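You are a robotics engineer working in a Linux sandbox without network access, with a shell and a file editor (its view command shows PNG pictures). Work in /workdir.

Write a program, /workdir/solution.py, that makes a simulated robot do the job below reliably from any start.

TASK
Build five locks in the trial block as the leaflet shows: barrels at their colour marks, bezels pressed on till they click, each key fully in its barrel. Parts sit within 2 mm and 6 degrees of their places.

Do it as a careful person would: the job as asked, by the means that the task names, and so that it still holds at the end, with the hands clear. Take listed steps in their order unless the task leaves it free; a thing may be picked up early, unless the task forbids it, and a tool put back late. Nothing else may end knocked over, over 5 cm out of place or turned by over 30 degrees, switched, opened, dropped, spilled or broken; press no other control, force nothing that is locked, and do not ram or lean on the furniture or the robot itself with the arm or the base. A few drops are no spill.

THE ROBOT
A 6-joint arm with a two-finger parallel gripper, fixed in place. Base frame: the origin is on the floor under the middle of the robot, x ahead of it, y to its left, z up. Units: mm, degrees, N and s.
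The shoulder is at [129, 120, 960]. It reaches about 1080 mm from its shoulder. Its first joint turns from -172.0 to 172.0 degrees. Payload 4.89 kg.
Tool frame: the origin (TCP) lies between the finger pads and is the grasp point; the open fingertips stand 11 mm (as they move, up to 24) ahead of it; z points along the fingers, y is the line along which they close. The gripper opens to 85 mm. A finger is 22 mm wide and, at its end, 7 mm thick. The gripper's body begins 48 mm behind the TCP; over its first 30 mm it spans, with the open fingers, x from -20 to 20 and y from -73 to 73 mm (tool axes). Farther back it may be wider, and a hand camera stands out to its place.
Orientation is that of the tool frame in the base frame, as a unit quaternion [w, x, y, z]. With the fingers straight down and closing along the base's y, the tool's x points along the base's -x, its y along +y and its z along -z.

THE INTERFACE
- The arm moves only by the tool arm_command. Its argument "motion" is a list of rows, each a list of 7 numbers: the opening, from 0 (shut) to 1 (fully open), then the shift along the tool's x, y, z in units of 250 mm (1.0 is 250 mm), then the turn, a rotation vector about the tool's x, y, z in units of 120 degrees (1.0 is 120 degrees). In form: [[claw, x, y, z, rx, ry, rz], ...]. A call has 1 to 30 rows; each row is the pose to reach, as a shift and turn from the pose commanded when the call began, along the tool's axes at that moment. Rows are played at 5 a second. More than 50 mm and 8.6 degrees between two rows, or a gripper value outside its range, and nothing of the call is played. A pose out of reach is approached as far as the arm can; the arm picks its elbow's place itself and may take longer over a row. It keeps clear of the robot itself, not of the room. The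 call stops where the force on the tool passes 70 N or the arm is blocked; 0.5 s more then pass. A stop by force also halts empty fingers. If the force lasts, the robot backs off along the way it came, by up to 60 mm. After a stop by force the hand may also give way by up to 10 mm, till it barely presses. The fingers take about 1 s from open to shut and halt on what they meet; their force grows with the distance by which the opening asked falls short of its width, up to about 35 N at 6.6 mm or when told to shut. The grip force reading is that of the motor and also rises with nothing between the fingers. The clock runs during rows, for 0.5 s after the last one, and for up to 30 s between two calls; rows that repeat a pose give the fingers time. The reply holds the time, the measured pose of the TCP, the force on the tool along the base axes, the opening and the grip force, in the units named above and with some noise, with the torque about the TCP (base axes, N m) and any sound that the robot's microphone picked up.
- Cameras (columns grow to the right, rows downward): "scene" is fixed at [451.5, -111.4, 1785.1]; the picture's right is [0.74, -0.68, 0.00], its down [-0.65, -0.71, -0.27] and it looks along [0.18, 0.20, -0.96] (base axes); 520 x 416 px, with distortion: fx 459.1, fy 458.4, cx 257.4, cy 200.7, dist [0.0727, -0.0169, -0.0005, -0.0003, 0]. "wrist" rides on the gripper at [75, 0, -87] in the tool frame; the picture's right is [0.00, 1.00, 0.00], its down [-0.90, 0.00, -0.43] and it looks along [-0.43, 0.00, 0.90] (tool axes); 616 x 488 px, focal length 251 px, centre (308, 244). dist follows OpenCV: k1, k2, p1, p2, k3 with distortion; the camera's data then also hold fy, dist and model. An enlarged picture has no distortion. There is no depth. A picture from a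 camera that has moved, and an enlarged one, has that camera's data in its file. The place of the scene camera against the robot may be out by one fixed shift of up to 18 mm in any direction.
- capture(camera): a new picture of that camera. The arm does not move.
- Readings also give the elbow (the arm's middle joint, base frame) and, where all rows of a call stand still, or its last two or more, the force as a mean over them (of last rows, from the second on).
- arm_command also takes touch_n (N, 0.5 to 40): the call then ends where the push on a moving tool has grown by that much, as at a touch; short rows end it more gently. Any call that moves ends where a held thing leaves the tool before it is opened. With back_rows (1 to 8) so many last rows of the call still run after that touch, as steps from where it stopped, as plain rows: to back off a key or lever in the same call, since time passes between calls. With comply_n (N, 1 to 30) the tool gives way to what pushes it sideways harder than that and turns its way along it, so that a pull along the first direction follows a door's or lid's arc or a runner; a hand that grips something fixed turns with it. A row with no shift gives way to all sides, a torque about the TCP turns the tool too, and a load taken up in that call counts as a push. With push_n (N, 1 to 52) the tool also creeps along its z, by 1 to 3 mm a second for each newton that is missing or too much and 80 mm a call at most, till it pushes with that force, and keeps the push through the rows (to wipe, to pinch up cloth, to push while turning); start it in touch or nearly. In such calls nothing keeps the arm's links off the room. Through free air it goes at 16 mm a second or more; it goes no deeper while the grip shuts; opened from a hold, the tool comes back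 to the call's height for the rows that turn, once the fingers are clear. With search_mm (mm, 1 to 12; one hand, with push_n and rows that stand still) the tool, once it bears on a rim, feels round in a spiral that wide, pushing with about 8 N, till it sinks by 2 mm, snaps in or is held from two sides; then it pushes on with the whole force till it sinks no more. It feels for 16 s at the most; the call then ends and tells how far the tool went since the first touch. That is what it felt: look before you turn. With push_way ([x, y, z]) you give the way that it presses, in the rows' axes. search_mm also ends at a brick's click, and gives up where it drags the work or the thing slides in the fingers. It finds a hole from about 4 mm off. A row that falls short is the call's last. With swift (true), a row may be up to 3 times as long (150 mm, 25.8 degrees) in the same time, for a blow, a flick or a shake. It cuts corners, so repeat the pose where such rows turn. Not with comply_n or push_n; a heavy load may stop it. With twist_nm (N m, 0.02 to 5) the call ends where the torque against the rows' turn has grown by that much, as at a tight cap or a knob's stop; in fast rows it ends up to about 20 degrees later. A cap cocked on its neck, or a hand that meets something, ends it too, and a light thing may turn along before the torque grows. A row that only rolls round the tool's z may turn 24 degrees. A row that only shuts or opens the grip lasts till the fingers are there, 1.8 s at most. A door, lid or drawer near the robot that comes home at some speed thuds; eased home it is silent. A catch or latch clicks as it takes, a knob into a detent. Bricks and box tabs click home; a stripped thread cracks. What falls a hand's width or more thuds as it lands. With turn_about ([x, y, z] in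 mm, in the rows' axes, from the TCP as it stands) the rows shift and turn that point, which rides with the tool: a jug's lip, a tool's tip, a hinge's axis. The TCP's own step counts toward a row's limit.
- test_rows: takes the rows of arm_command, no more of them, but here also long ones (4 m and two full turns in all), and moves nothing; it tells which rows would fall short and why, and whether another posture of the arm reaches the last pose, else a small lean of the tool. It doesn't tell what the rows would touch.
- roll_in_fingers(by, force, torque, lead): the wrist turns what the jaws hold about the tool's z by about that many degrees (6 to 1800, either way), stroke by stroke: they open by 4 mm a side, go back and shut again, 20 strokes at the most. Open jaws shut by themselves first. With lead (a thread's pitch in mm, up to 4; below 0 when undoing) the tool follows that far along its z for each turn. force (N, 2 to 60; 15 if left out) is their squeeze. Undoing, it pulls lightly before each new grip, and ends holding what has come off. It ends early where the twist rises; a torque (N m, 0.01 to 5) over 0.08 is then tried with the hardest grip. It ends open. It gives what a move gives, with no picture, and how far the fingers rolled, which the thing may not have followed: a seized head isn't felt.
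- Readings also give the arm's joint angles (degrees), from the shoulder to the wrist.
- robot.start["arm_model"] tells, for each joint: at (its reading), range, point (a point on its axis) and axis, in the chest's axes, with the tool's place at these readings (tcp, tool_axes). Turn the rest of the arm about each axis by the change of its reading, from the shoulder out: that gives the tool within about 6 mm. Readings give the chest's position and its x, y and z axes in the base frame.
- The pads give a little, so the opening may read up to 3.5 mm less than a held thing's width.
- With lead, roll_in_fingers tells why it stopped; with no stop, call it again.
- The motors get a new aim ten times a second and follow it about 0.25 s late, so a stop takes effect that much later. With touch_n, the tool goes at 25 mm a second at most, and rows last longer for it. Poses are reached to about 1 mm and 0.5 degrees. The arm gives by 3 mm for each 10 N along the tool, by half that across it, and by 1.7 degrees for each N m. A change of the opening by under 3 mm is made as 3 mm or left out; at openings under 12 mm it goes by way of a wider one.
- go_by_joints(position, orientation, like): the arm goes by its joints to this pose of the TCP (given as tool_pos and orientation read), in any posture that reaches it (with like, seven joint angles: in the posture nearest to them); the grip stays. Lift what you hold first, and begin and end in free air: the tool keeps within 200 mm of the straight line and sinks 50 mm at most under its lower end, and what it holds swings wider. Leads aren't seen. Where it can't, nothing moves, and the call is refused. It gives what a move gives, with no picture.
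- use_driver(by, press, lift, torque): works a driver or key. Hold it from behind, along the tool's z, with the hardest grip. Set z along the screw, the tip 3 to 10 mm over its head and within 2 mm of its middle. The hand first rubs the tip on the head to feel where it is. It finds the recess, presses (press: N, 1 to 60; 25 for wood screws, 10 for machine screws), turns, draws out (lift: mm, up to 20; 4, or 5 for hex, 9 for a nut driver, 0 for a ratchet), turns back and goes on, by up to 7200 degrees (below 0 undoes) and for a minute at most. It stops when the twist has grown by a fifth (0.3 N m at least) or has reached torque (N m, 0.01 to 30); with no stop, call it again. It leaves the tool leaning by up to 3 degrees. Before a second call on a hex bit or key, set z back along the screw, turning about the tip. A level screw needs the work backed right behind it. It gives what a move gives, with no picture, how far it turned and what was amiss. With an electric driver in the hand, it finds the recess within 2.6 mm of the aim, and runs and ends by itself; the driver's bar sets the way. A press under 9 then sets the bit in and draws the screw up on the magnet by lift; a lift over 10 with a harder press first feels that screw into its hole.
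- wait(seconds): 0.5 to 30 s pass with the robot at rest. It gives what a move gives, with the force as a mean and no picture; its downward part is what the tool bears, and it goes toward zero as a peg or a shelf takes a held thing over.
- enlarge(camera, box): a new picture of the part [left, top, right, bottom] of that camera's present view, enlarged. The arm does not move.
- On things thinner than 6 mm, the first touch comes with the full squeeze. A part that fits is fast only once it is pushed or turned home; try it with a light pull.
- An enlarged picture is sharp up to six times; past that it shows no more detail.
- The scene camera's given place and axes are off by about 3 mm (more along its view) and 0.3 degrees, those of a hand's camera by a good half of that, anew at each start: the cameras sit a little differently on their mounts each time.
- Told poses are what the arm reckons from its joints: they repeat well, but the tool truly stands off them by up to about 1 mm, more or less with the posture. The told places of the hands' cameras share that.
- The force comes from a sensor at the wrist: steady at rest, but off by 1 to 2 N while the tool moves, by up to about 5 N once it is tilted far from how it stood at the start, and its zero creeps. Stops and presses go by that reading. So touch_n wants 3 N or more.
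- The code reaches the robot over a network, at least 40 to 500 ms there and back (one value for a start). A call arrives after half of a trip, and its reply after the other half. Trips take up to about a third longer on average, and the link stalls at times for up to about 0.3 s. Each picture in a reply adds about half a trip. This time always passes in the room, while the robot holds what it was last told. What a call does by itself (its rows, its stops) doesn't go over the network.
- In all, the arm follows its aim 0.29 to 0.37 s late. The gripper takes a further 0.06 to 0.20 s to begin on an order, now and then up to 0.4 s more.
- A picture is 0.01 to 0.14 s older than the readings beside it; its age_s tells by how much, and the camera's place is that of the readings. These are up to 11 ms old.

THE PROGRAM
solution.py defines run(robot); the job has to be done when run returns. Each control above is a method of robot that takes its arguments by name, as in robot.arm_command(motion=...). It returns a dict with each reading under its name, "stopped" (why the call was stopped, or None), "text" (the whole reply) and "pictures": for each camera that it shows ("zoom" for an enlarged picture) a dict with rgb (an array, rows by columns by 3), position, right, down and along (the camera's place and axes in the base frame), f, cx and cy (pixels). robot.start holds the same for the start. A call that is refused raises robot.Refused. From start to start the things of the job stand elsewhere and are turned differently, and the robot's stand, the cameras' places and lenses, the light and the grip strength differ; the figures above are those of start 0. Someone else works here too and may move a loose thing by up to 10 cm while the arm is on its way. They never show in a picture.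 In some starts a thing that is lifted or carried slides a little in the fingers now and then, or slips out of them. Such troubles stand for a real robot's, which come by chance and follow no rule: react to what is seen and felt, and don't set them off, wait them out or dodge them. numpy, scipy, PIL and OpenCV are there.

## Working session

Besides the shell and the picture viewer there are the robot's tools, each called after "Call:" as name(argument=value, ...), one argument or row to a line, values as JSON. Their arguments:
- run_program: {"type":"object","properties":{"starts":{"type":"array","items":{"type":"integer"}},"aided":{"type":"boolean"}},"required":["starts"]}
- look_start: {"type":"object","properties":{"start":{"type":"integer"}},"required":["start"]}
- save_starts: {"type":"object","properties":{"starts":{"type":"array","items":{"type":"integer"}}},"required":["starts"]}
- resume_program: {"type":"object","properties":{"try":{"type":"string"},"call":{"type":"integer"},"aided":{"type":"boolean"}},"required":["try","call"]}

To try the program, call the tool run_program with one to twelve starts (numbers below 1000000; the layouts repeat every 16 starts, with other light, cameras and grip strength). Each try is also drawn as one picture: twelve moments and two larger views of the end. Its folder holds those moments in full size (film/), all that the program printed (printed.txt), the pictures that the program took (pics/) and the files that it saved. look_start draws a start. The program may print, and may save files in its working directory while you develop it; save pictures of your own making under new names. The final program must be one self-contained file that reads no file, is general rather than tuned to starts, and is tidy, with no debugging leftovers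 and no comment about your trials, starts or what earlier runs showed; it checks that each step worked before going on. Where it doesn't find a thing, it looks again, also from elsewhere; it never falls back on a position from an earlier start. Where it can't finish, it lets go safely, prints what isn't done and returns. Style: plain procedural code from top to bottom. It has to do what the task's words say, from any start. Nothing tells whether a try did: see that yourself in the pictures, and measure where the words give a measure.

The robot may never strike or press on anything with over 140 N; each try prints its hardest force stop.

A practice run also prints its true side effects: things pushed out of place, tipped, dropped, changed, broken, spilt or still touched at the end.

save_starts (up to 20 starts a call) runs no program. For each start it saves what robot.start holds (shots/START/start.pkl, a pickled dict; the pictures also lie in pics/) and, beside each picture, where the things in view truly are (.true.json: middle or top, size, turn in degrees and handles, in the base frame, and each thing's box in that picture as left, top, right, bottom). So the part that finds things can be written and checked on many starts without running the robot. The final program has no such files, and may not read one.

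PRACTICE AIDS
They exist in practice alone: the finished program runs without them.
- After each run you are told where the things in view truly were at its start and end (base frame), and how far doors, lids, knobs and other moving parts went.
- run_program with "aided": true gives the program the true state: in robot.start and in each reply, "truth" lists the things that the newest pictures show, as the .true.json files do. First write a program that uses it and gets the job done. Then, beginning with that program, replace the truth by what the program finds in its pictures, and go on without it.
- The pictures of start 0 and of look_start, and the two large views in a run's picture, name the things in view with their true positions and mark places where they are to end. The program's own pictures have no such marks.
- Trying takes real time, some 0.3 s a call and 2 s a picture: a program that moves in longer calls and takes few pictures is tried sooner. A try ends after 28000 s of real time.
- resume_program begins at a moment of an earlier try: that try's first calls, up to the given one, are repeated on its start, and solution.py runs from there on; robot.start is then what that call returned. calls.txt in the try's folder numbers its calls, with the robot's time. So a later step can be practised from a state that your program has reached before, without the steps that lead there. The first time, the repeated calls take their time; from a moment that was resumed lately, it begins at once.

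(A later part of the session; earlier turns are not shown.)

Call:
run_program(
  starts=[48,51,57,58,61,62],
)

```text
start 48: the program crashed; ended at 200 s after 134 calls; force stops 0; side effects: none; picture: runs/018_start48/film.png
truly, at the start (base frame, mm): lock housing middle [723.0, -56.0, 750.0], turned -171.0 degrees; red barrel middle [579.0, 40.0, 756.0], turned 59.0 degrees; lock housing middle [753.0, 166.0, 752.0], turned 24.0 degrees; yellow barrel middle [694.0, 264.0, 756.0], turned 95.0 degrees; lock housing middle [551.0, 124.0, 752.0], turned -27.0 degrees; green barrel middle [668.0, -79.0, 756.0], turned 12.0 degrees; lock housing middle [709.0, -85.0, 752.0], turned 75.0 degrees; blue barrel middle [654.0, 108.0, 764.0], turned -16.0 degrees; lock housing middle [599.0, 248.0, 752.0], turned 122.0 degrees; white barrel middle [583.0, 124.0, 747.0], turned 85.0 degrees; chrome bezel middle [605.0, -57.0, 745.0], turned -122.0 degrees; red trial key middle [731.0, -262.0, 776.0], turned -80.0 degrees; chrome bezel middle [660.0, -198.0, 753.0], turned -44.0 degrees; yellow trial key middle [749.0, -361.0, 776.0], turned -80.0 degrees; chrome bezel middle [591.0, -237.0, 745.0], turned 153.0 degrees; green trial key middle [723.0, -213.0, 776.0], turned -80.0 degrees
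truly, at the end (base frame, mm): lock housing middle [723.0, -56.0, 750.0], turned -171.0 degrees; red barrel middle [579.0, 40.0, 756.0], turned 59.0 degrees; lock housing middle [815.0, -116.0, 771.0], turned 90.0 degrees; yellow barrel middle [694.0, 264.0, 756.0], turned 95.0 degrees; lock housing middle [815.0, -60.0, 771.0], turned -90.0 degrees; green barrel middle [668.0, -79.0, 756.0], turned 12.0 degrees; lock housing middle [815.0, -172.0, 771.0], turned 90.0 degrees; blue barrel middle [654.0, 108.0, 764.0], turned -16.0 degrees; lock housing middle [815.0, -4.0, 771.0], turned 90.0 degrees; white barrel middle [583.0, 124.0, 747.0], turned 85.0 degrees; chrome bezel middle [605.0, -57.0, 745.0], turned -122.0 degrees; red trial key middle [731.0, -262.0, 776.0], turned -80.0 degrees; chrome bezel middle [660.0, -198.0, 753.0], turned -44.0 degrees; chrome bezel middle [591.0, -237.0, 745.0], turned 153.0 degrees; green trial key middle [723.0, -213.0, 776.0], turned -80.0 degrees; chrome bezel middle [671.0, -323.0, 753.0], turned -80.0 degrees
[ 0.2 -0.1 -1.7] turn [ 0.8 -0.3 37.9] tilt 85.8 yaw 12.6 score 0.43 grey
block [814.9 -59.8 739.8] -0.1
real 235 s
----------------------------------------------------------------------------------------------------------------------------------------------------------------------------------------------------------------------------------------------------------------------------------------------------------------------------------------------------------------------------------------------------------------------------------------------------------------------------------------------------------------------------------------------------------------------------------------------------------------------------------------------------------------------------------------------------------------------------------------------------------------------------------------------------------------------------------------------------------------------------------------------------------------------------------------------------------------------------------------------------------------------------------------
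Traceback (most recent call last):
  File "solution.py", line 1647, in <lambda>
    f=globals()[name]; globals()[name]=lambda *a,**k:g(f,*a,**k)
                                                     ~^^^^^^^^^^
  File "solution.py", line 1712, in _
    try: f(robot)
         ~^^^^^^^
  File "solution.py", line 1629, in run
    step(job)
    ~~~~^^^^^
  File "solution.py", line 1610, in build
    install(job, PARTS[k], place)
    ~~~~~~~^^^^^^^^^^^^^^^^^^^^^^
  File "solution.py", line 1647, in <lambda>
    f=globals()[name]; globals()[name]=lambda *a,**k:g(f,*a,**k)
                                                     ~^^^^^^^^^^
  File "solution.py", line 1707, in _
    def _(f,job,form,place): print(T(),'==',form['name'],place); return f(job,form,place)
                                                                        ~^^^^^^^^^^^^^^^^
  File "solution.py", line 1582, in install
    views = inspect(job, part)
  File "solution.py", line 1459, in inspect
    views += views_from(job, point, 200, 120, (25,) * upright)
                                              ~~~~~~^~~~~~~~~
TypeError: can't multiply sequence by non-int of type 'numpy.bool'

start 51: the program crashed; ended at 406 s after 217 calls; force stops 0; side effects: none; picture: runs/018_start51/film.png
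truly, at the start (base frame, mm): lock housing middle [768.0, 44.0, 752.0], turned -122.0 degrees; red barrel middle [579.0, -44.0, 747.0], turned 98.0 degrees; lock housing middle [608.0, -163.0, 752.0], turned 112.0 degrees; yellow barrel middle [584.0, 141.0, 756.0], turned 80.0 degrees; lock housing middle [752.0, -152.0, 752.0], turned -71.0 degrees; green barrel middle [580.0, -115.0, 756.0], turned -114.0 degrees; lock housing middle [659.0, 83.0, 760.0], turned 140.0 degrees; blue barrel middle [585.0, 31.0, 756.0], turned -17.0 degrees; lock housing middle [677.0, -161.0, 752.0], turned 39.0 degrees; white barrel middle [579.0, 91.0, 756.0], turned -48.0 degrees; chrome bezel middle [635.0, -225.0, 753.0], turned -90.0 degrees; red trial key middle [705.0, -326.0, 776.0], turned -90.0 degrees; chrome bezel middle [582.0, -246.0, 745.0], turned -78.0 degrees; yellow trial key middle [705.0, -426.0, 776.0], turned -90.0 degrees; chrome bezel middle [602.0, -344.0, 750.0], turned -163.0 degrees; green trial key middle [705.0, -276.0, 776.0], turned -90.0 degrees
truly, at the end (base frame, mm): lock housing middle [815.0, -160.0, 771.0], turned -90.0 degrees; red barrel middle [579.0, -44.0, 747.0], turned 98.0 degrees; lock housing middle [815.0, -47.0, 771.0], turned 90.0 degrees; yellow barrel middle [815.0, -104.0, 771.0], turned 90.0 degrees; lock housing middle [815.0, -272.0, 771.0], turned -89.0 degrees; green barrel middle [815.0, -160.0, 771.0], turned -89.0 degrees; lock housing middle [815.0, -104.0, 771.0], turned 90.0 degrees; blue barrel middle [815.0, -216.0, 771.0], turned -89.0 degrees; lock housing middle [815.0, -216.0, 771.0], turned 90.0 degrees; white barrel middle [815.0, -272.0, 771.0], turned -90.0 degrees; chrome bezel middle [635.0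, -225.0, 753.0], turned -90.0 degrees; red trial key middle [705.0, -326.0, 776.0], turned -90.0 degrees; chrome bezel middle [582.0, -246.0, 745.0], turned -78.0 degrees; yellow trial key middle [705.0, -426.0, 776.0], turned -90.0 degrees; chrome bezel middle [602.0, -344.0, 750.0], turned -163.0 degrees; green trial key middle [705.0, -276.0, 776.0], turned -90.0 degrees
.3 -0.6  0. ] turn [-1.1  2.7 29.3] tilt 87.3 yaw -85.2 score 0.45 red
block [ 814.8 -160.1  739.2] -0.0
real 413 s
----------------------------------------------------------------------------------------------------------------------------------------------------------------------------------------------------------------------------------------------------------------------------------------------------------------------------------------------------------------------------------------------------------------------------------------------------------------------------------------------------------------------------------------------------------------------------------------------------------------------------------------------------------------------------------------------------------------------------------------------------------------------------------------------------------------------------------------------------------------------------------------------------------------------------------------------------------------------------------------------------------------------------------------
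Traceback (most recent call last):
  File "solution.py", line 1647, in <lambda>
    f=globals()[name]; globals()[name]=lambda *a,**k:g(f,*a,**k)
                                                     ~^^^^^^^^^^
  File "solution.py", line 1712, in _
    try: f(robot)
         ~^^^^^^^
  File "solution.py", line 1629, in run
    step(job)
    ~~~~^^^^^
  File "solution.py", line 1610, in build
    install(job, PARTS[k], place)
    ~~~~~~~^^^^^^^^^^^^^^^^^^^^^^
  File "solution.py", line 1647, in <lambda>
    f=globals()[name]; globals()[name]=lambda *a,**k:g(f,*a,**k)
                                                     ~^^^^^^^^^^
  File "solution.py", line 1707, in _
    def _(f,job,form,place): print(T(),'==',form['name'],place); return f(job,form,place)
                                                                        ~^^^^^^^^^^^^^^^^
  File "solution.py", line 1582, in install
    views = inspect(job, part)
  File "solution.py", line 1459, in inspect
    views += views_from(job, point, 200, 120, (25,) * upright)
                                              ~~~~~~^~~~~~~~~
TypeError: can't multiply sequence by non-int of type 'numpy.bool'

start 57: the program crashed; ended at 279 s after 183 calls; force stops 0; side effects: none; picture: runs/018_start57/film.png
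truly, at the start (base frame, mm): lock housing middle [909.0, 139.0, 752.0], turned 59.0 degrees; red barrel middle [765.0, -9.0, 764.0], turned 11.0 degrees; lock housing middle [772.0, 114.0, 760.0], turned -38.0 degrees; yellow barrel middle [660.0, 149.0, 756.0], turned 159.0 degrees; lock housing middle [799.0, -94.0, 752.0], turned 30.0 degrees; green barrel middle [678.0, -84.0, 747.0], turned -38.0 degrees; lock housing middle [974.0, 226.0, 752.0], turned -112.0 degrees; blue barrel middle [675.0, 20.0, 756.0], turned -47.0 degrees; lock housing middle [850.0, -21.0, 752.0], turned -169.0 degrees; white barrel middle [675.0, 66.0, 756.0], turned -13.0 degrees; chrome bezel middle [719.0, -129.0, 749.0], turned -102.0 degrees; red trial key middle [824.0, -251.0, 776.0], turned -88.0 degrees; chrome bezel middle [786.0, -223.0, 753.0], turned -65.0 degrees; yellow trial key middle [827.0, -351.0, 776.0], turned -88.0 degrees; chrome bezel middle [680.0, -291.0, 745.0], turned -156.0 degrees; green trial key middle [822.0, -202.0, 776.0], turned -88.0 degrees
truly, at the end (base frame, mm): lock housing middle [915.0, -110.0, 771.0], turned 90.0 degrees; red barrel middle [765.0, -9.0, 764.0], turned 11.0 degrees; lock housing middle [915.0, -54.0, 771.0], turned -90.0 degrees; yellow barrel middle [660.0, 149.0, 756.0], turned 159.0 degrees; lock housing middle [915.0, -222.0, 771.0], turned 90.0 degrees; green barrel middle [678.0, -84.0, 747.0], turned -38.0 degrees; lock housing middle [915.0, 2.0, 771.0], turned -90.0 degrees; blue barrel middle [915.0, -166.0, 771.0], turned -90.0 degrees; lock housing middle [915.0, -166.0, 771.0], turned -90.0 degrees; white barrel middle [915.0, -222.0, 771.0], turned -90.0 degrees; chrome bezel middle [719.0, -129.0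, 749.0], turned -102.0 degrees; red trial key middle [824.0, -251.0, 776.0], turned -88.0 degrees; chrome bezel middle [786.0, -223.0, 753.0], turned -65.0 degrees; yellow trial key middle [827.0, -351.0, 776.0], turned -88.0 degrees; chrome bezel middle [680.0, -291.0, 745.0], turned -156.0 degrees; green trial key middle [822.0, -202.0, 776.0], turned -88.0 degrees
2  0.  -0.5] turn [ 0.7 -0.2 18.4] tilt 88.0 yaw -36.7 score 0.55 green
block [ 914.8 -109.4  739.7] 0.1
real 311 s
----------------------------------------------------------------------------------------------------------------------------------------------------------------------------------------------------------------------------------------------------------------------------------------------------------------------------------------------------------------------------------------------------------------------------------------------------------------------------------------------------------------------------------------------------------------------------------------------------------------------------------------------------------------------------------------------------------------------------------------------------------------------------------------------------------------------------------------------------------------------------------------------------------------------------------------------------------------------------------------------------------------------------------------
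Traceback (most recent call last):
  File "solution.py", line 1647, in <lambda>
    f=globals()[name]; globals()[name]=lambda *a,**k:g(f,*a,**k)
                                                     ~^^^^^^^^^^
  File "solution.py", line 1712, in _
    try: f(robot)
         ~^^^^^^^
  File "solution.py", line 1629, in run
    step(job)
    ~~~~^^^^^
  File "solution.py", line 1610, in build
    install(job, PARTS[k], place)
    ~~~~~~~^^^^^^^^^^^^^^^^^^^^^^
  File "solution.py", line 1647, in <lambda>
    f=globals()[name]; globals()[name]=lambda *a,**k:g(f,*a,**k)
                                                     ~^^^^^^^^^^
  File "solution.py", line 1707, in _
    def _(f,job,form,place): print(T(),'==',form['name'],place); return f(job,form,place)
                                                                        ~^^^^^^^^^^^^^^^^
  File "solution.py", line 1582, in install
    views = inspect(job, part)
  File "solution.py", line 1459, in inspect
    views += views_from(job, point, 200, 120, (25,) * upright)
                                              ~~~~~~^~~~~~~~~
TypeError: can't multiply sequence by non-int of type 'numpy.bool'

start 58: the program crashed; ended at 231 s after 153 calls; force stops 0; side effects: none; picture: runs/018_start58/film.png
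truly, at the start (base frame, mm): lock housing middle [772.0, 303.0, 750.0], turned 168.0 degrees; red barrel middle [677.0, 63.0, 756.0], turned -126.0 degrees; lock housing middle [778.0, 148.0, 760.0], turned -121.0 degrees; yellow barrel middle [680.0, 295.0, 756.0], turned 153.0 degrees; lock housing middle [953.0, 217.0, 752.0], turned -125.0 degrees; green barrel middle [774.0, 48.0, 764.0], turned -137.0 degrees; lock housing middle [792.0, -7.0, 752.0], turned 173.0 degrees; blue barrel middle [674.0, 229.0, 756.0], turned 71.0 degrees; lock housing middle [736.0, 355.0, 752.0], turned 115.0 degrees; white barrel middle [716.0, 194.0, 764.0], turned 98.0 degrees; chrome bezel middle [703.0, -79.0, 750.0], turned -118.0 degrees; red trial key middle [805.0, -176.0, 776.0], turned -90.0 degrees; chrome bezel middle [673.0, -127.0, 745.0], turned -5.0 degrees; yellow trial key middle [805.0, -276.0, 776.0], turned -90.0 degrees; chrome bezel middle [673.0, -172.0, 745.0], turned 6.0 degrees; green trial key middle [805.0, -126.0, 776.0], turned -90.0 degrees
truly, at the end (base frame, mm): lock housing middle [772.0, 303.0, 750.0], turned 168.0 degrees; red barrel middle [677.0, 63.0, 756.0], turned -126.0 degrees; lock housing middle [915.0, -66.0, 771.0], turned -90.0 degrees; lock housing middle [915.0, -10.0, 771.0], turned -90.0 degrees; green barrel middle [774.0, 48.0, 764.0], turned -137.0 degrees; lock housing middle [915.0, -122.0, 771.0], turned 90.0 degrees; lock housing middle [915.0, 46.0, 771.0], turned 90.0 degrees; white barrel middle [716.0, 194.0, 764.0], turned 98.0 degrees; chrome bezel middle [703.0, -79.0, 750.0], turned -118.0 degrees; red trial key middle [805.0, -176.0, 776.0], turned -90.0 degrees; chrome bezel middle [673.0, -127.0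, 745.0], turned -5.0 degrees; yellow trial key middle [805.0, -276.0, 776.0], turned -90.0 degrees; chrome bezel middle [673.0, -172.0, 745.0], turned 6.0 degrees; green trial key middle [805.0, -126.0, 776.0], turned -90.0 degrees; chrome bezel middle [703.0, -235.0, 750.0], turned -94.0 degrees; blue trial key middle [805.0, -76.0, 776.0], turned -90.0 degrees
[-0.3  0.2 -0.8] turn [-0.4 -0.2  0.6] tilt 86.1 yaw -11.0 score 0.39 grey
block [915.1 -10.2 739.9] 0.2
real 260 s
----------------------------------------------------------------------------------------------------------------------------------------------------------------------------------------------------------------------------------------------------------------------------------------------------------------------------------------------------------------------------------------------------------------------------------------------------------------------------------------------------------------------------------------------------------------------------------------------------------------------------------------------------------------------------------------------------------------------------------------------------------------------------------------------------------------------------------------------------------------------------------------------------------------------------------------------------------------------------------------------------------------------------------------
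Traceback (most recent call last):
  File "solution.py", line 1647, in <lambda>
    f=globals()[name]; globals()[name]=lambda *a,**k:g(f,*a,**k)
                                                     ~^^^^^^^^^^
  File "solution.py", line 1712, in _
    try: f(robot)
         ~^^^^^^^
  File "solution.py", line 1629, in run
    step(job)
    ~~~~^^^^^
  File "solution.py", line 1610, in build
    install(job, PARTS[k], place)
    ~~~~~~~^^^^^^^^^^^^^^^^^^^^^^
  File "solution.py", line 1647, in <lambda>
    f=globals()[name]; globals()[name]=lambda *a,**k:g(f,*a,**k)
                                                     ~^^^^^^^^^^
  File "solution.py", line 1707, in _
    def _(f,job,form,place): print(T(),'==',form['name'],place); return f(job,form,place)
                                                                        ~^^^^^^^^^^^^^^^^
  File "solution.py", line 1582, in install
    views = inspect(job, part)
  File "solution.py", line 1459, in inspect
    views += views_from(job, point, 200, 120, (25,) * upright)
                                              ~~~~~~^~~~~~~~~
TypeError: can't multiply sequence by non-int of type 'numpy.bool'

start 61: the program crashed; ended at 208 s after 143 calls; force stops 0; side effects: none; picture: runs/018_start61/film.png
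truly, at the start (base frame, mm): lock housing middle [917.0, 76.0, 752.0], turned 135.0 degrees; red barrel middle [666.0, -1.0, 756.0], turned -139.0 degrees; lock housing middle [674.0, 76.0, 752.0], turned -158.0 degrees; yellow barrel middle [753.0, 213.0, 756.0], turned -162.0 degrees; lock housing middle [824.0, -111.0, 750.0], turned -176.0 degrees; green barrel middle [780.0, -56.0, 764.0], turned -59.0 degrees; lock housing middle [855.0, 293.0, 752.0], turned -52.0 degrees; blue barrel middle [778.0, 59.0, 764.0], turned -80.0 degrees; lock housing middle [679.0, -84.0, 752.0], turned -108.0 degrees; white barrel middle [677.0, 134.0, 756.0], turned -49.0 degrees; chrome bezel middle [743.0, -129.0, 745.0], turned 35.0 degrees; red trial key middle [805.0, -276.0, 776.0], turned -90.0 degrees; chrome bezel middle [664.0, -258.0, 745.0], turned -54.0 degrees; yellow trial key middle [805.0, -376.0, 776.0], turned -90.0 degrees; chrome bezel middle [735.0, -275.0, 753.0], turned -90.0 degrees; green trial key middle [805.0, -226.0, 776.0], turned -90.0 degrees
truly, at the end (base frame, mm): lock housing middle [915.0, -166.0, 771.0], turned 90.0 degrees; red barrel middle [666.0, -1.0, 756.0], turned -139.0 degrees; lock housing middle [915.0, -110.0, 771.0], turned -90.0 degrees; yellow barrel middle [753.0, 213.0, 756.0], turned -162.0 degrees; lock housing middle [824.0, -111.0, 750.0], turned -176.0 degrees; green barrel middle [780.0, -56.0, 764.0], turned -59.0 degrees; lock housing middle [915.0, -54.0, 771.0], turned -90.0 degrees; blue barrel middle [778.0, 59.0, 764.0], turned -80.0 degrees; lock housing middle [915.0, -222.0, 771.0], turned -90.0 degrees; white barrel middle [677.0, 134.0, 756.0], turned -49.0 degrees; chrome bezel middle [743.0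, -129.0, 745.0], turned 35.0 degrees; red trial key middle [805.0, -276.0, 776.0], turned -90.0 degrees; yellow trial key middle [805.0, -376.0, 776.0], turned -90.0 degrees; chrome bezel middle [735.0, -275.0, 753.0], turned -90.0 degrees; green trial key middle [805.0, -226.0, 776.0], turned -90.0 degrees; chrome bezel middle [772.0, -461.0, 745.0], turned 55.0 degrees
  0.2  0.6] turn [ -6.1   1.5 165.7] tilt 85.4 yaw 0.8 score 0.50 grey
block [ 915.7 -110.4  739.7] -0.1
real 236 s
----------------------------------------------------------------------------------------------------------------------------------------------------------------------------------------------------------------------------------------------------------------------------------------------------------------------------------------------------------------------------------------------------------------------------------------------------------------------------------------------------------------------------------------------------------------------------------------------------------------------------------------------------------------------------------------------------------------------------------------------------------------------------------------------------------------------------------------------------------------------------------------------------------------------------------------------------------------------------------------------------------------------------------------
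Traceback (most recent call last):
  File "solution.py", line 1647, in <lambda>
    f=globals()[name]; globals()[name]=lambda *a,**k:g(f,*a,**k)
                                                     ~^^^^^^^^^^
  File "solution.py", line 1712, in _
    try: f(robot)
         ~^^^^^^^
  File "solution.py", line 1629, in run
    step(job)
    ~~~~^^^^^
  File "solution.py", line 1610, in build
    install(job, PARTS[k], place)
    ~~~~~~~^^^^^^^^^^^^^^^^^^^^^^
  File "solution.py", line 1647, in <lambda>
    f=globals()[name]; globals()[name]=lambda *a,**k:g(f,*a,**k)
                                                     ~^^^^^^^^^^
  File "solution.py", line 1707, in _
    def _(f,job,form,place): print(T(),'==',form['name'],place); return f(job,form,place)
                                                                        ~^^^^^^^^^^^^^^^^
  File "solution.py", line 1582, in install
    views = inspect(job, part)
  File "solution.py", line 1459, in inspect
    views += views_from(job, point, 200, 120, (25,) * upright)
                                              ~~~~~~^~~~~~~~~
TypeError: can't multiply sequence by non-int of type 'numpy.bool'

start 62: the program crashed; ended at 266 s after 177 calls; force stops 0; side effects: none; picture: runs/018_start62/film.png
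truly, at the start (base frame, mm): lock housing middle [787.0, 198.0, 752.0], turned -79.0 degrees; red barrel middle [780.0, -147.0, 756.0], turned 167.0 degrees; lock housing middle [803.0, -200.0, 752.0], turned -42.0 degrees; yellow barrel middle [675.0, 92.0, 756.0], turned -120.0 degrees; lock housing middle [666.0, -16.0, 752.0], turned 65.0 degrees; green barrel middle [724.0, -124.0, 756.0], turned 47.0 degrees; lock housing middle [758.0, -205.0, 752.0], turned -180.0 degrees; blue barrel middle [758.0, 19.0, 764.0], turned 52.0 degrees; lock housing middle [888.0, 45.0, 752.0], turned 62.0 degrees; white barrel middle [675.0, 28.0, 756.0], turned 171.0 degrees; chrome bezel middle [708.0, -175.0, 745.0], turned -80.0 degrees; red trial key middle [828.0, -378.0, 776.0], turned -80.0 degrees; chrome bezel middle [752.0, -316.0, 753.0], turned -9.0 degrees; yellow trial key middle [845.0, -477.0, 776.0], turned -80.0 degrees; chrome bezel middle [759.0, -389.0, 753.0], turned -80.0 degrees; green trial key middle [820.0, -329.0, 776.0], turned -80.0 degrees
truly, at the end (base frame, mm): red barrel middle [780.0, -147.0, 756.0], turned 167.0 degrees; lock housing middle [915.0, -273.0, 771.0], turned -90.0 degrees; yellow barrel middle [675.0, 92.0, 756.0], turned -120.0 degrees; lock housing middle [915.0, -104.0, 771.0], turned 90.0 degrees; green barrel middle [724.0, -124.0, 756.0], turned 48.0 degrees; lock housing middle [915.0, -216.0, 771.0], turned 90.0 degrees; blue barrel middle [915.0, -217.0, 771.0], turned 91.0 degrees; lock housing middle [915.0, -160.0, 771.0], turned 90.0 degrees; white barrel middle [915.0, -273.0, 771.0], turned 90.0 degrees; chrome bezel middle [708.0, -175.0, 745.0], turned -80.0 degrees; red trial key middle [828.0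, -378.0, 776.0], turned -80.0 degrees; chrome bezel middle [752.0, -316.0, 753.0], turned -9.0 degrees; yellow trial key middle [845.0, -477.0, 776.0], turned -80.0 degrees; chrome bezel middle [759.0, -389.0, 753.0], turned -80.0 degrees; green trial key middle [820.0, -329.0, 776.0], turned -80.0 degrees; chrome bezel middle [690.0, -382.0, 745.0], turned -93.0 degrees
.2  0.6 -1.6] turn [-0.7 -1.8  1.1] tilt 16.5 yaw 47.9 score 0.68 green
block [ 914.5 -160.5  740.6] 0.0
real 298 s
----------------------------------------------------------------------------------------------------------------------------------------------------------------------------------------------------------------------------------------------------------------------------------------------------------------------------------------------------------------------------------------------------------------------------------------------------------------------------------------------------------------------------------------------------------------------------------------------------------------------------------------------------------------------------------------------------------------------------------------------------------------------------------------------------------------------------------------------------------------------------------------------------------------------------------------------------------------------------------------------------------------------------------------
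Traceback (most recent call last):
  File "solution.py", line 1647, in <lambda>
    f=globals()[name]; globals()[name]=lambda *a,**k:g(f,*a,**k)
                                                     ~^^^^^^^^^^
  File "solution.py", line 1712, in _
    try: f(robot)
         ~^^^^^^^
  File "solution.py", line 1629, in run
    step(job)
    ~~~~^^^^^
  File "solution.py", line 1610, in build
    install(job, PARTS[k], place)
    ~~~~~~~^^^^^^^^^^^^^^^^^^^^^^
  File "solution.py", line 1647, in <lambda>
    f=globals()[name]; globals()[name]=lambda *a,**k:g(f,*a,**k)
                                                     ~^^^^^^^^^^
  File "solution.py", line 1707, in _
    def _(f,job,form,place): print(T(),'==',form['name'],place); return f(job,form,place)
                                                                        ~^^^^^^^^^^^^^^^^
  File "solution.py", line 1582, in install
    views = inspect(job, part)
  File "solution.py", line 1459, in inspect
    views += views_from(job, point, 200, 120, (25,) * upright)
                                              ~~~~~~^~~~~~~~~
TypeError: can't multiply sequence by non-int of type 'numpy.bool'
```

```bash
cd /workdir && ls && wc -l src/*.py dev/*.py && cat mk.sh && cat src/h_job.py
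```

```text
dev
mk.sh
pics
runs
shots
solution.py
src
src_v1
start0
   100 src/a_head.py
   214 src/b_shapes.py
   170 src/c_fit.py
   198 src/c_motion.py
    56 src/d_marks.py
   252 src/e_search.py
   113 src/f_setup.py
   328 src/g_handle.py
   202 src/h_job.py
    33 dev/base.py
     4 dev/ed.py
    19 dev/inject.py
    25 dev/lib.py
    82 dev/log.py
    17 dev/main_data.py
    25 dev/main_x1.py
    59 dev/main_x2.py
     8 dev/mont.py
    21 dev/s.py
     9 dev/show.py
    33 dev/t1.py
    17 dev/t10.py
    16 dev/t11.py
    27 dev/t12.py
     3 dev/t13.py
     8 dev/t14.py
    13 dev/t15.py
    12 dev/t16.py
    15 dev/t17.py
    11 dev/t18.py
     6 dev/t19.py
     4 dev/t2.py
     4 dev/t20.py
    15 dev/t21.py
    15 dev/t22.py
    17 dev/t23.py
     8 dev/t24.py
    30 dev/t25.py
    35 dev/t26.py
    32 dev/t27.py
    16 dev/t28.py
    14 dev/t29.py
    47 dev/t3.py
    11 dev/t30.py
    17 dev/t31.py
    11 dev/t32.py
    17 dev/t4.py
    10 dev/t5.py
     8 dev/t6.py
     9 dev/t7.py
    22 dev/t8.py
    15 dev/t9.py
    77 dev/v0.py
  2530 total
#!/bin/sh
cd /workdir; cat src/*.py dev/log.py "$@" > solution.py; python3 -m pyflakes solution.py 2>/dev/null | grep -v "redefinition\|imported but" ; python3 -c "import ast;ast.parse(open('solution.py').read())"


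# ---------------------------------------------------------------- the job

def colour_for(job, form, place):
    return job["colours"][place] if form in (BARREL, KEY) else "grey"


def home(job, form, place):
    """The part of this form that is home in a place, or None."""
    return next((part for part in job["parts"] if part["form"] is form and part["place"] == place), None)


def off_axis(job, part, place):
    return np.linalg.norm((middle_of(part["form"], part["pose"]) - job["sockets"][place][:3, 3])[:2])


def inspect(job, part):
    """Looks at a loose part from close by and corrects what is known of it; gives the views."""
    form, colour, pose = part["form"], part["colour"], part["pose"]
    point, upright = middle_of(form, pose), is_upright(pose)
    views = views_from(job, point, 200, 120, (0,) if upright else (25, 0))
    forget(job, part)
    if not views:
        raise Mishap(f"a {form['name']} lies where the camera cannot get to")
    seen = refined(job, views, form, pose, (2, 2, 0.15, 0.3, 0.3, 10) if upright else (2, 2, 1, 5, 5, 10))
    if not upright or seen["score"] < (0.4 if form is KEY else 0.55) or seen["colour"] != colour:
        views += views_from(job, point, 200, 120, (25,) * upright)
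        seen = best_of([refined(job, views, form, seen["pose"], (2, 2, 1, 3, 3, 10)),
                        explain(job, views, point, [form], odd=True)])
        if seen["score"] < 0.55:
            other = explain(job, views, point, [f for f in PARTS if f is not form], odd=True)
            seen = other if other and other["score"] > max(0.5, seen["score"] + 0.12) else seen
    if seen["score"] < 0.3 or not seen["colour"]:
        job["ghosts"].append(point)
        raise Mishap(f"no {form['name']} is found where one was seen", point)
    part.update(seen)
    job["parts"].append(part)
    if seen["form"] is not form or seen["colour"] != colour:
        raise Mishap(f"what seemed a {colour} {form['name']} is a {seen['colour']} {seen['form']['name']}")
    if form is BARREL and abs(seen["pose"][2, 2]) < 0.7:    # its slot shows only from the cap's side
        views += views_from(job, point, 200, 120, (35,), side=seen["pose"][:3, 2])
        part["pose"] = refined(job, views, form, seen["pose"], (1, 1, 1, 3, 3, 10), [part])["pose"]
    return views


def see_seat(job, form, place):
    """The part of this form that sits in or on a place, by pictures, or None."""
    goal, leeway = seat(job, form, place), (0.8, 0.8, 2, 0.7, 0.7, 10)
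    views = views_from(job, goal[:3, 3], 175, 90, (28, 0))
    if not views:
        return None
    heights = np.arange(-0.8, form["travel"] + 4, 0.4)
    part = best_of([refined(job, views, form, goal, leeway),
                    located(job, views, form, [goal], lattice(span(1, 0.5), span(1, 0.5), heights), leeway)])
    if part["score"] < (0.3 if form is KEY else 0.55):
        foot = shift(-form["length"] * Z)
        leaning = [goal @ foot @ turn(tilt * turn(way * Z)[:3, 0]) @ inverse(foot)
                   for tilt in (7, 15, 24) for way in range(0, 360, 30)]
        offsets = lattice(span(4, 0.8), span(4, 0.8), heights[::2])
        job["ground"] = ground_map(job)
        askew = best_of([located(job, views, form, leaning, offsets, (2, 2, 2, 4, 4, 10)),
                         explain(job, views, goal[:3, 3], [form], odd=True)])
        part = askew if askew["score"] > max(0.38, part["score"] + 0.08) else part
    return part if part["score"] > (0.28 if form is KEY else 0.38) else None


def finish(job, form, place, part, clicks):
    """Presses a part that was seen in its place home or turns it straight, as needed, and books it.

    clicks: how many had been heard before it was put there.
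    """
    goal, colour = seat(job, form, place), colour_for(job, form, place)
    for attempt in range(5):
        clicked = job["clicks"] > clicks
        if form is KEY and clicked and (part is None or part["score"] < 0.45):
            part = dict(form=form, pose=goal, colour=colour, score=0.45, place=None)
        if part is None:
            raise Mishap(f"no {form['name']} is seen in its place", goal[:3, 3])
        error = inverse(goal) @ part["pose"]
        if np.hypot(*error[:2, 3]) > 2 or not is_upright(error) or part["colour"] != colour:
            break
        if form in (BEZEL, KEY) and attempt < 2 and (not clicked or error[2, 3] > 1.6):
            press(job, part)
        elif error[2, 3] > 1.6 and not clicked:
            break
        else:
            part["pose"] = goal @ shift(error[:3, 3] * (1, 1, 0)) @ turn(heading(error[:3, 0]) * Z)
            if form is BEZEL or attempt == 4 or abs(wrapped(heading(error[:3, 0]), 180)) < 3 + attempt / 2:
                part["place"] = place
                break
            straighten(job, part, place)
        part = see_seat(job, form, place)
    job["parts"].append(part)


def lay_aside(job, part, place, views):
    """Sets a part down on a free spot, upright if the hand can turn it so; tells whether it could."""
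    spots = list(free_spots(job))
    way = way_upright(job, part, spots) or way_lying(job, part, spots, place)
    if way:
        pick(job, part, way, views)
        set_down(job, way["goal"])
    return way is not None


def make_room(job, part, place, views):
    """Lays a part that cannot go straight to its place aside, or else its nearest neighbour."""
    def apart(other):
        return np.linalg.norm(middle_of(other["form"], other["pose"]) - middle_of(part["form"], part["pose"]))

    if not lay_aside(job, part, place, views):
        loose = [other for other in job["parts"] if other is not part and other["place"] is None]
        other = min((other for other in loose if other["form"] is not KEY), key=apart, default=None)
        if other is None or apart(other) > 55 or not lay_aside(job, other, place, inspect(job, other)):
            raise Mishap(f"a {part['form']['name']} cannot be gripped", part["pose"][:3, 3])


def choose(job, form, place):
    """The loose part that is best taken for a place, or None."""
    def effort(part):
        away = off_axis(job, part, place)
        return (10 * (away > 20) + away / 300 + 3 * (part["pose"][2, 2] < 0.98) - 2 * part["score"]
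                + 4 * part.get("tries", 0))

    return min((part for part in job["parts"] if part["form"] is form and part["place"] is None
                and part["colour"] == colour_for(job, form, place)), key=effort, default=None)


def find_lost(job, form, place, point=None):
    """Looks for a part that is lost: in its place, else round a point, else on the whole table."""
    near = point is None or np.linalg.norm((point - job["sockets"][place][:3, 3])[:2]) < 40
    part = see_seat(job, form, place) if near and is_lacking(job, form, colour_for(job, form, place)) else None
    if part and not any(overlap(part, other) for other in job["parts"] if other["place"] is None):
        finish(job, form, place, part, job["clicks"])
    elif point is None:
        survey(job)
    else:
        look_around(job, point)


def install(job, form, place):
    """One attempt to bring a part home."""
    part = choose(job, form, place)
    if part is None:
        return find_lost(job, form, place)
    for other in job["parts"]:
        if other["place"] is None and other is not part and off_axis(job, other, place) < 24:
            return make_room(job, other, place, inspect(job, other))
    part["tries"] = part.get("tries", 0) + 1
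    views = inspect(job, part)
    way = way_home(job, part, place)
    if way is None:
        return make_room(job, part, place, views)
    under, clicks = home(job, BARREL if form is KEY else HOUSING, place), job["clicks"]
    pick(job, part, way, views)
    insert(job, way["goal"], (under["form"], under["pose"]) if under else (SOCKET, job["sockets"][place]))
    let_go(job)
    finish(job, form, place, see_seat(job, form, place), clicks)


def build(job):
    """Works through the steps in their order, with several attempts at each."""
    attempts = {(k, place): 0 for k in range(len(PARTS)) for place in range(5)}
    points = []
    while True:
        steps = [(k, count // 4, place) for (k, place), count in attempts.items() if count < 12
                 and not home(job, PARTS[k], place) and (k == 0 or home(job, PARTS[k - 1], place))]
        if not steps:
            return
        k, _, place = min(steps)
        attempts[k, place] += 1
        try:
            if job["held"]:
                empty_hand(job)
            while points:
                find_lost(job, PARTS[k], place, points.pop())
            if not home(job, PARTS[k], place):
                install(job, PARTS[k], place)
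        except (Mishap, job["robot"].Refused) as mishap:
            print("Trying again:", mishap.args[0])
            points += mishap.args[1:]


def withdraw(job):
    """Leaves the hand empty, open and clear of everything."""
    if job["held"]:
        empty_hand(job)
    move(job, shift(max(job["base"][2] - job["aim"][2, 3], 0) * Z) @ job["aim"])
    set_grip(job, FULL_OPENING)


def run(robot):
    job = begin(robot)
    for steps in ((find_block, measure_camera_mount, measure_block, survey, build), (withdraw,)):
        try:
            for step in steps:
                step(job)
        except (Trouble, Mishap, robot.Refused) as trouble:
            print("Stopped:", trouble.args[0])
    missing = [f"{form['name']} {place + 1}" for form in PARTS for place in range(5) if not home(job, form, place)]
    print("Not done: " + ", ".join(missing) if missing else "All five locks are built.")
```

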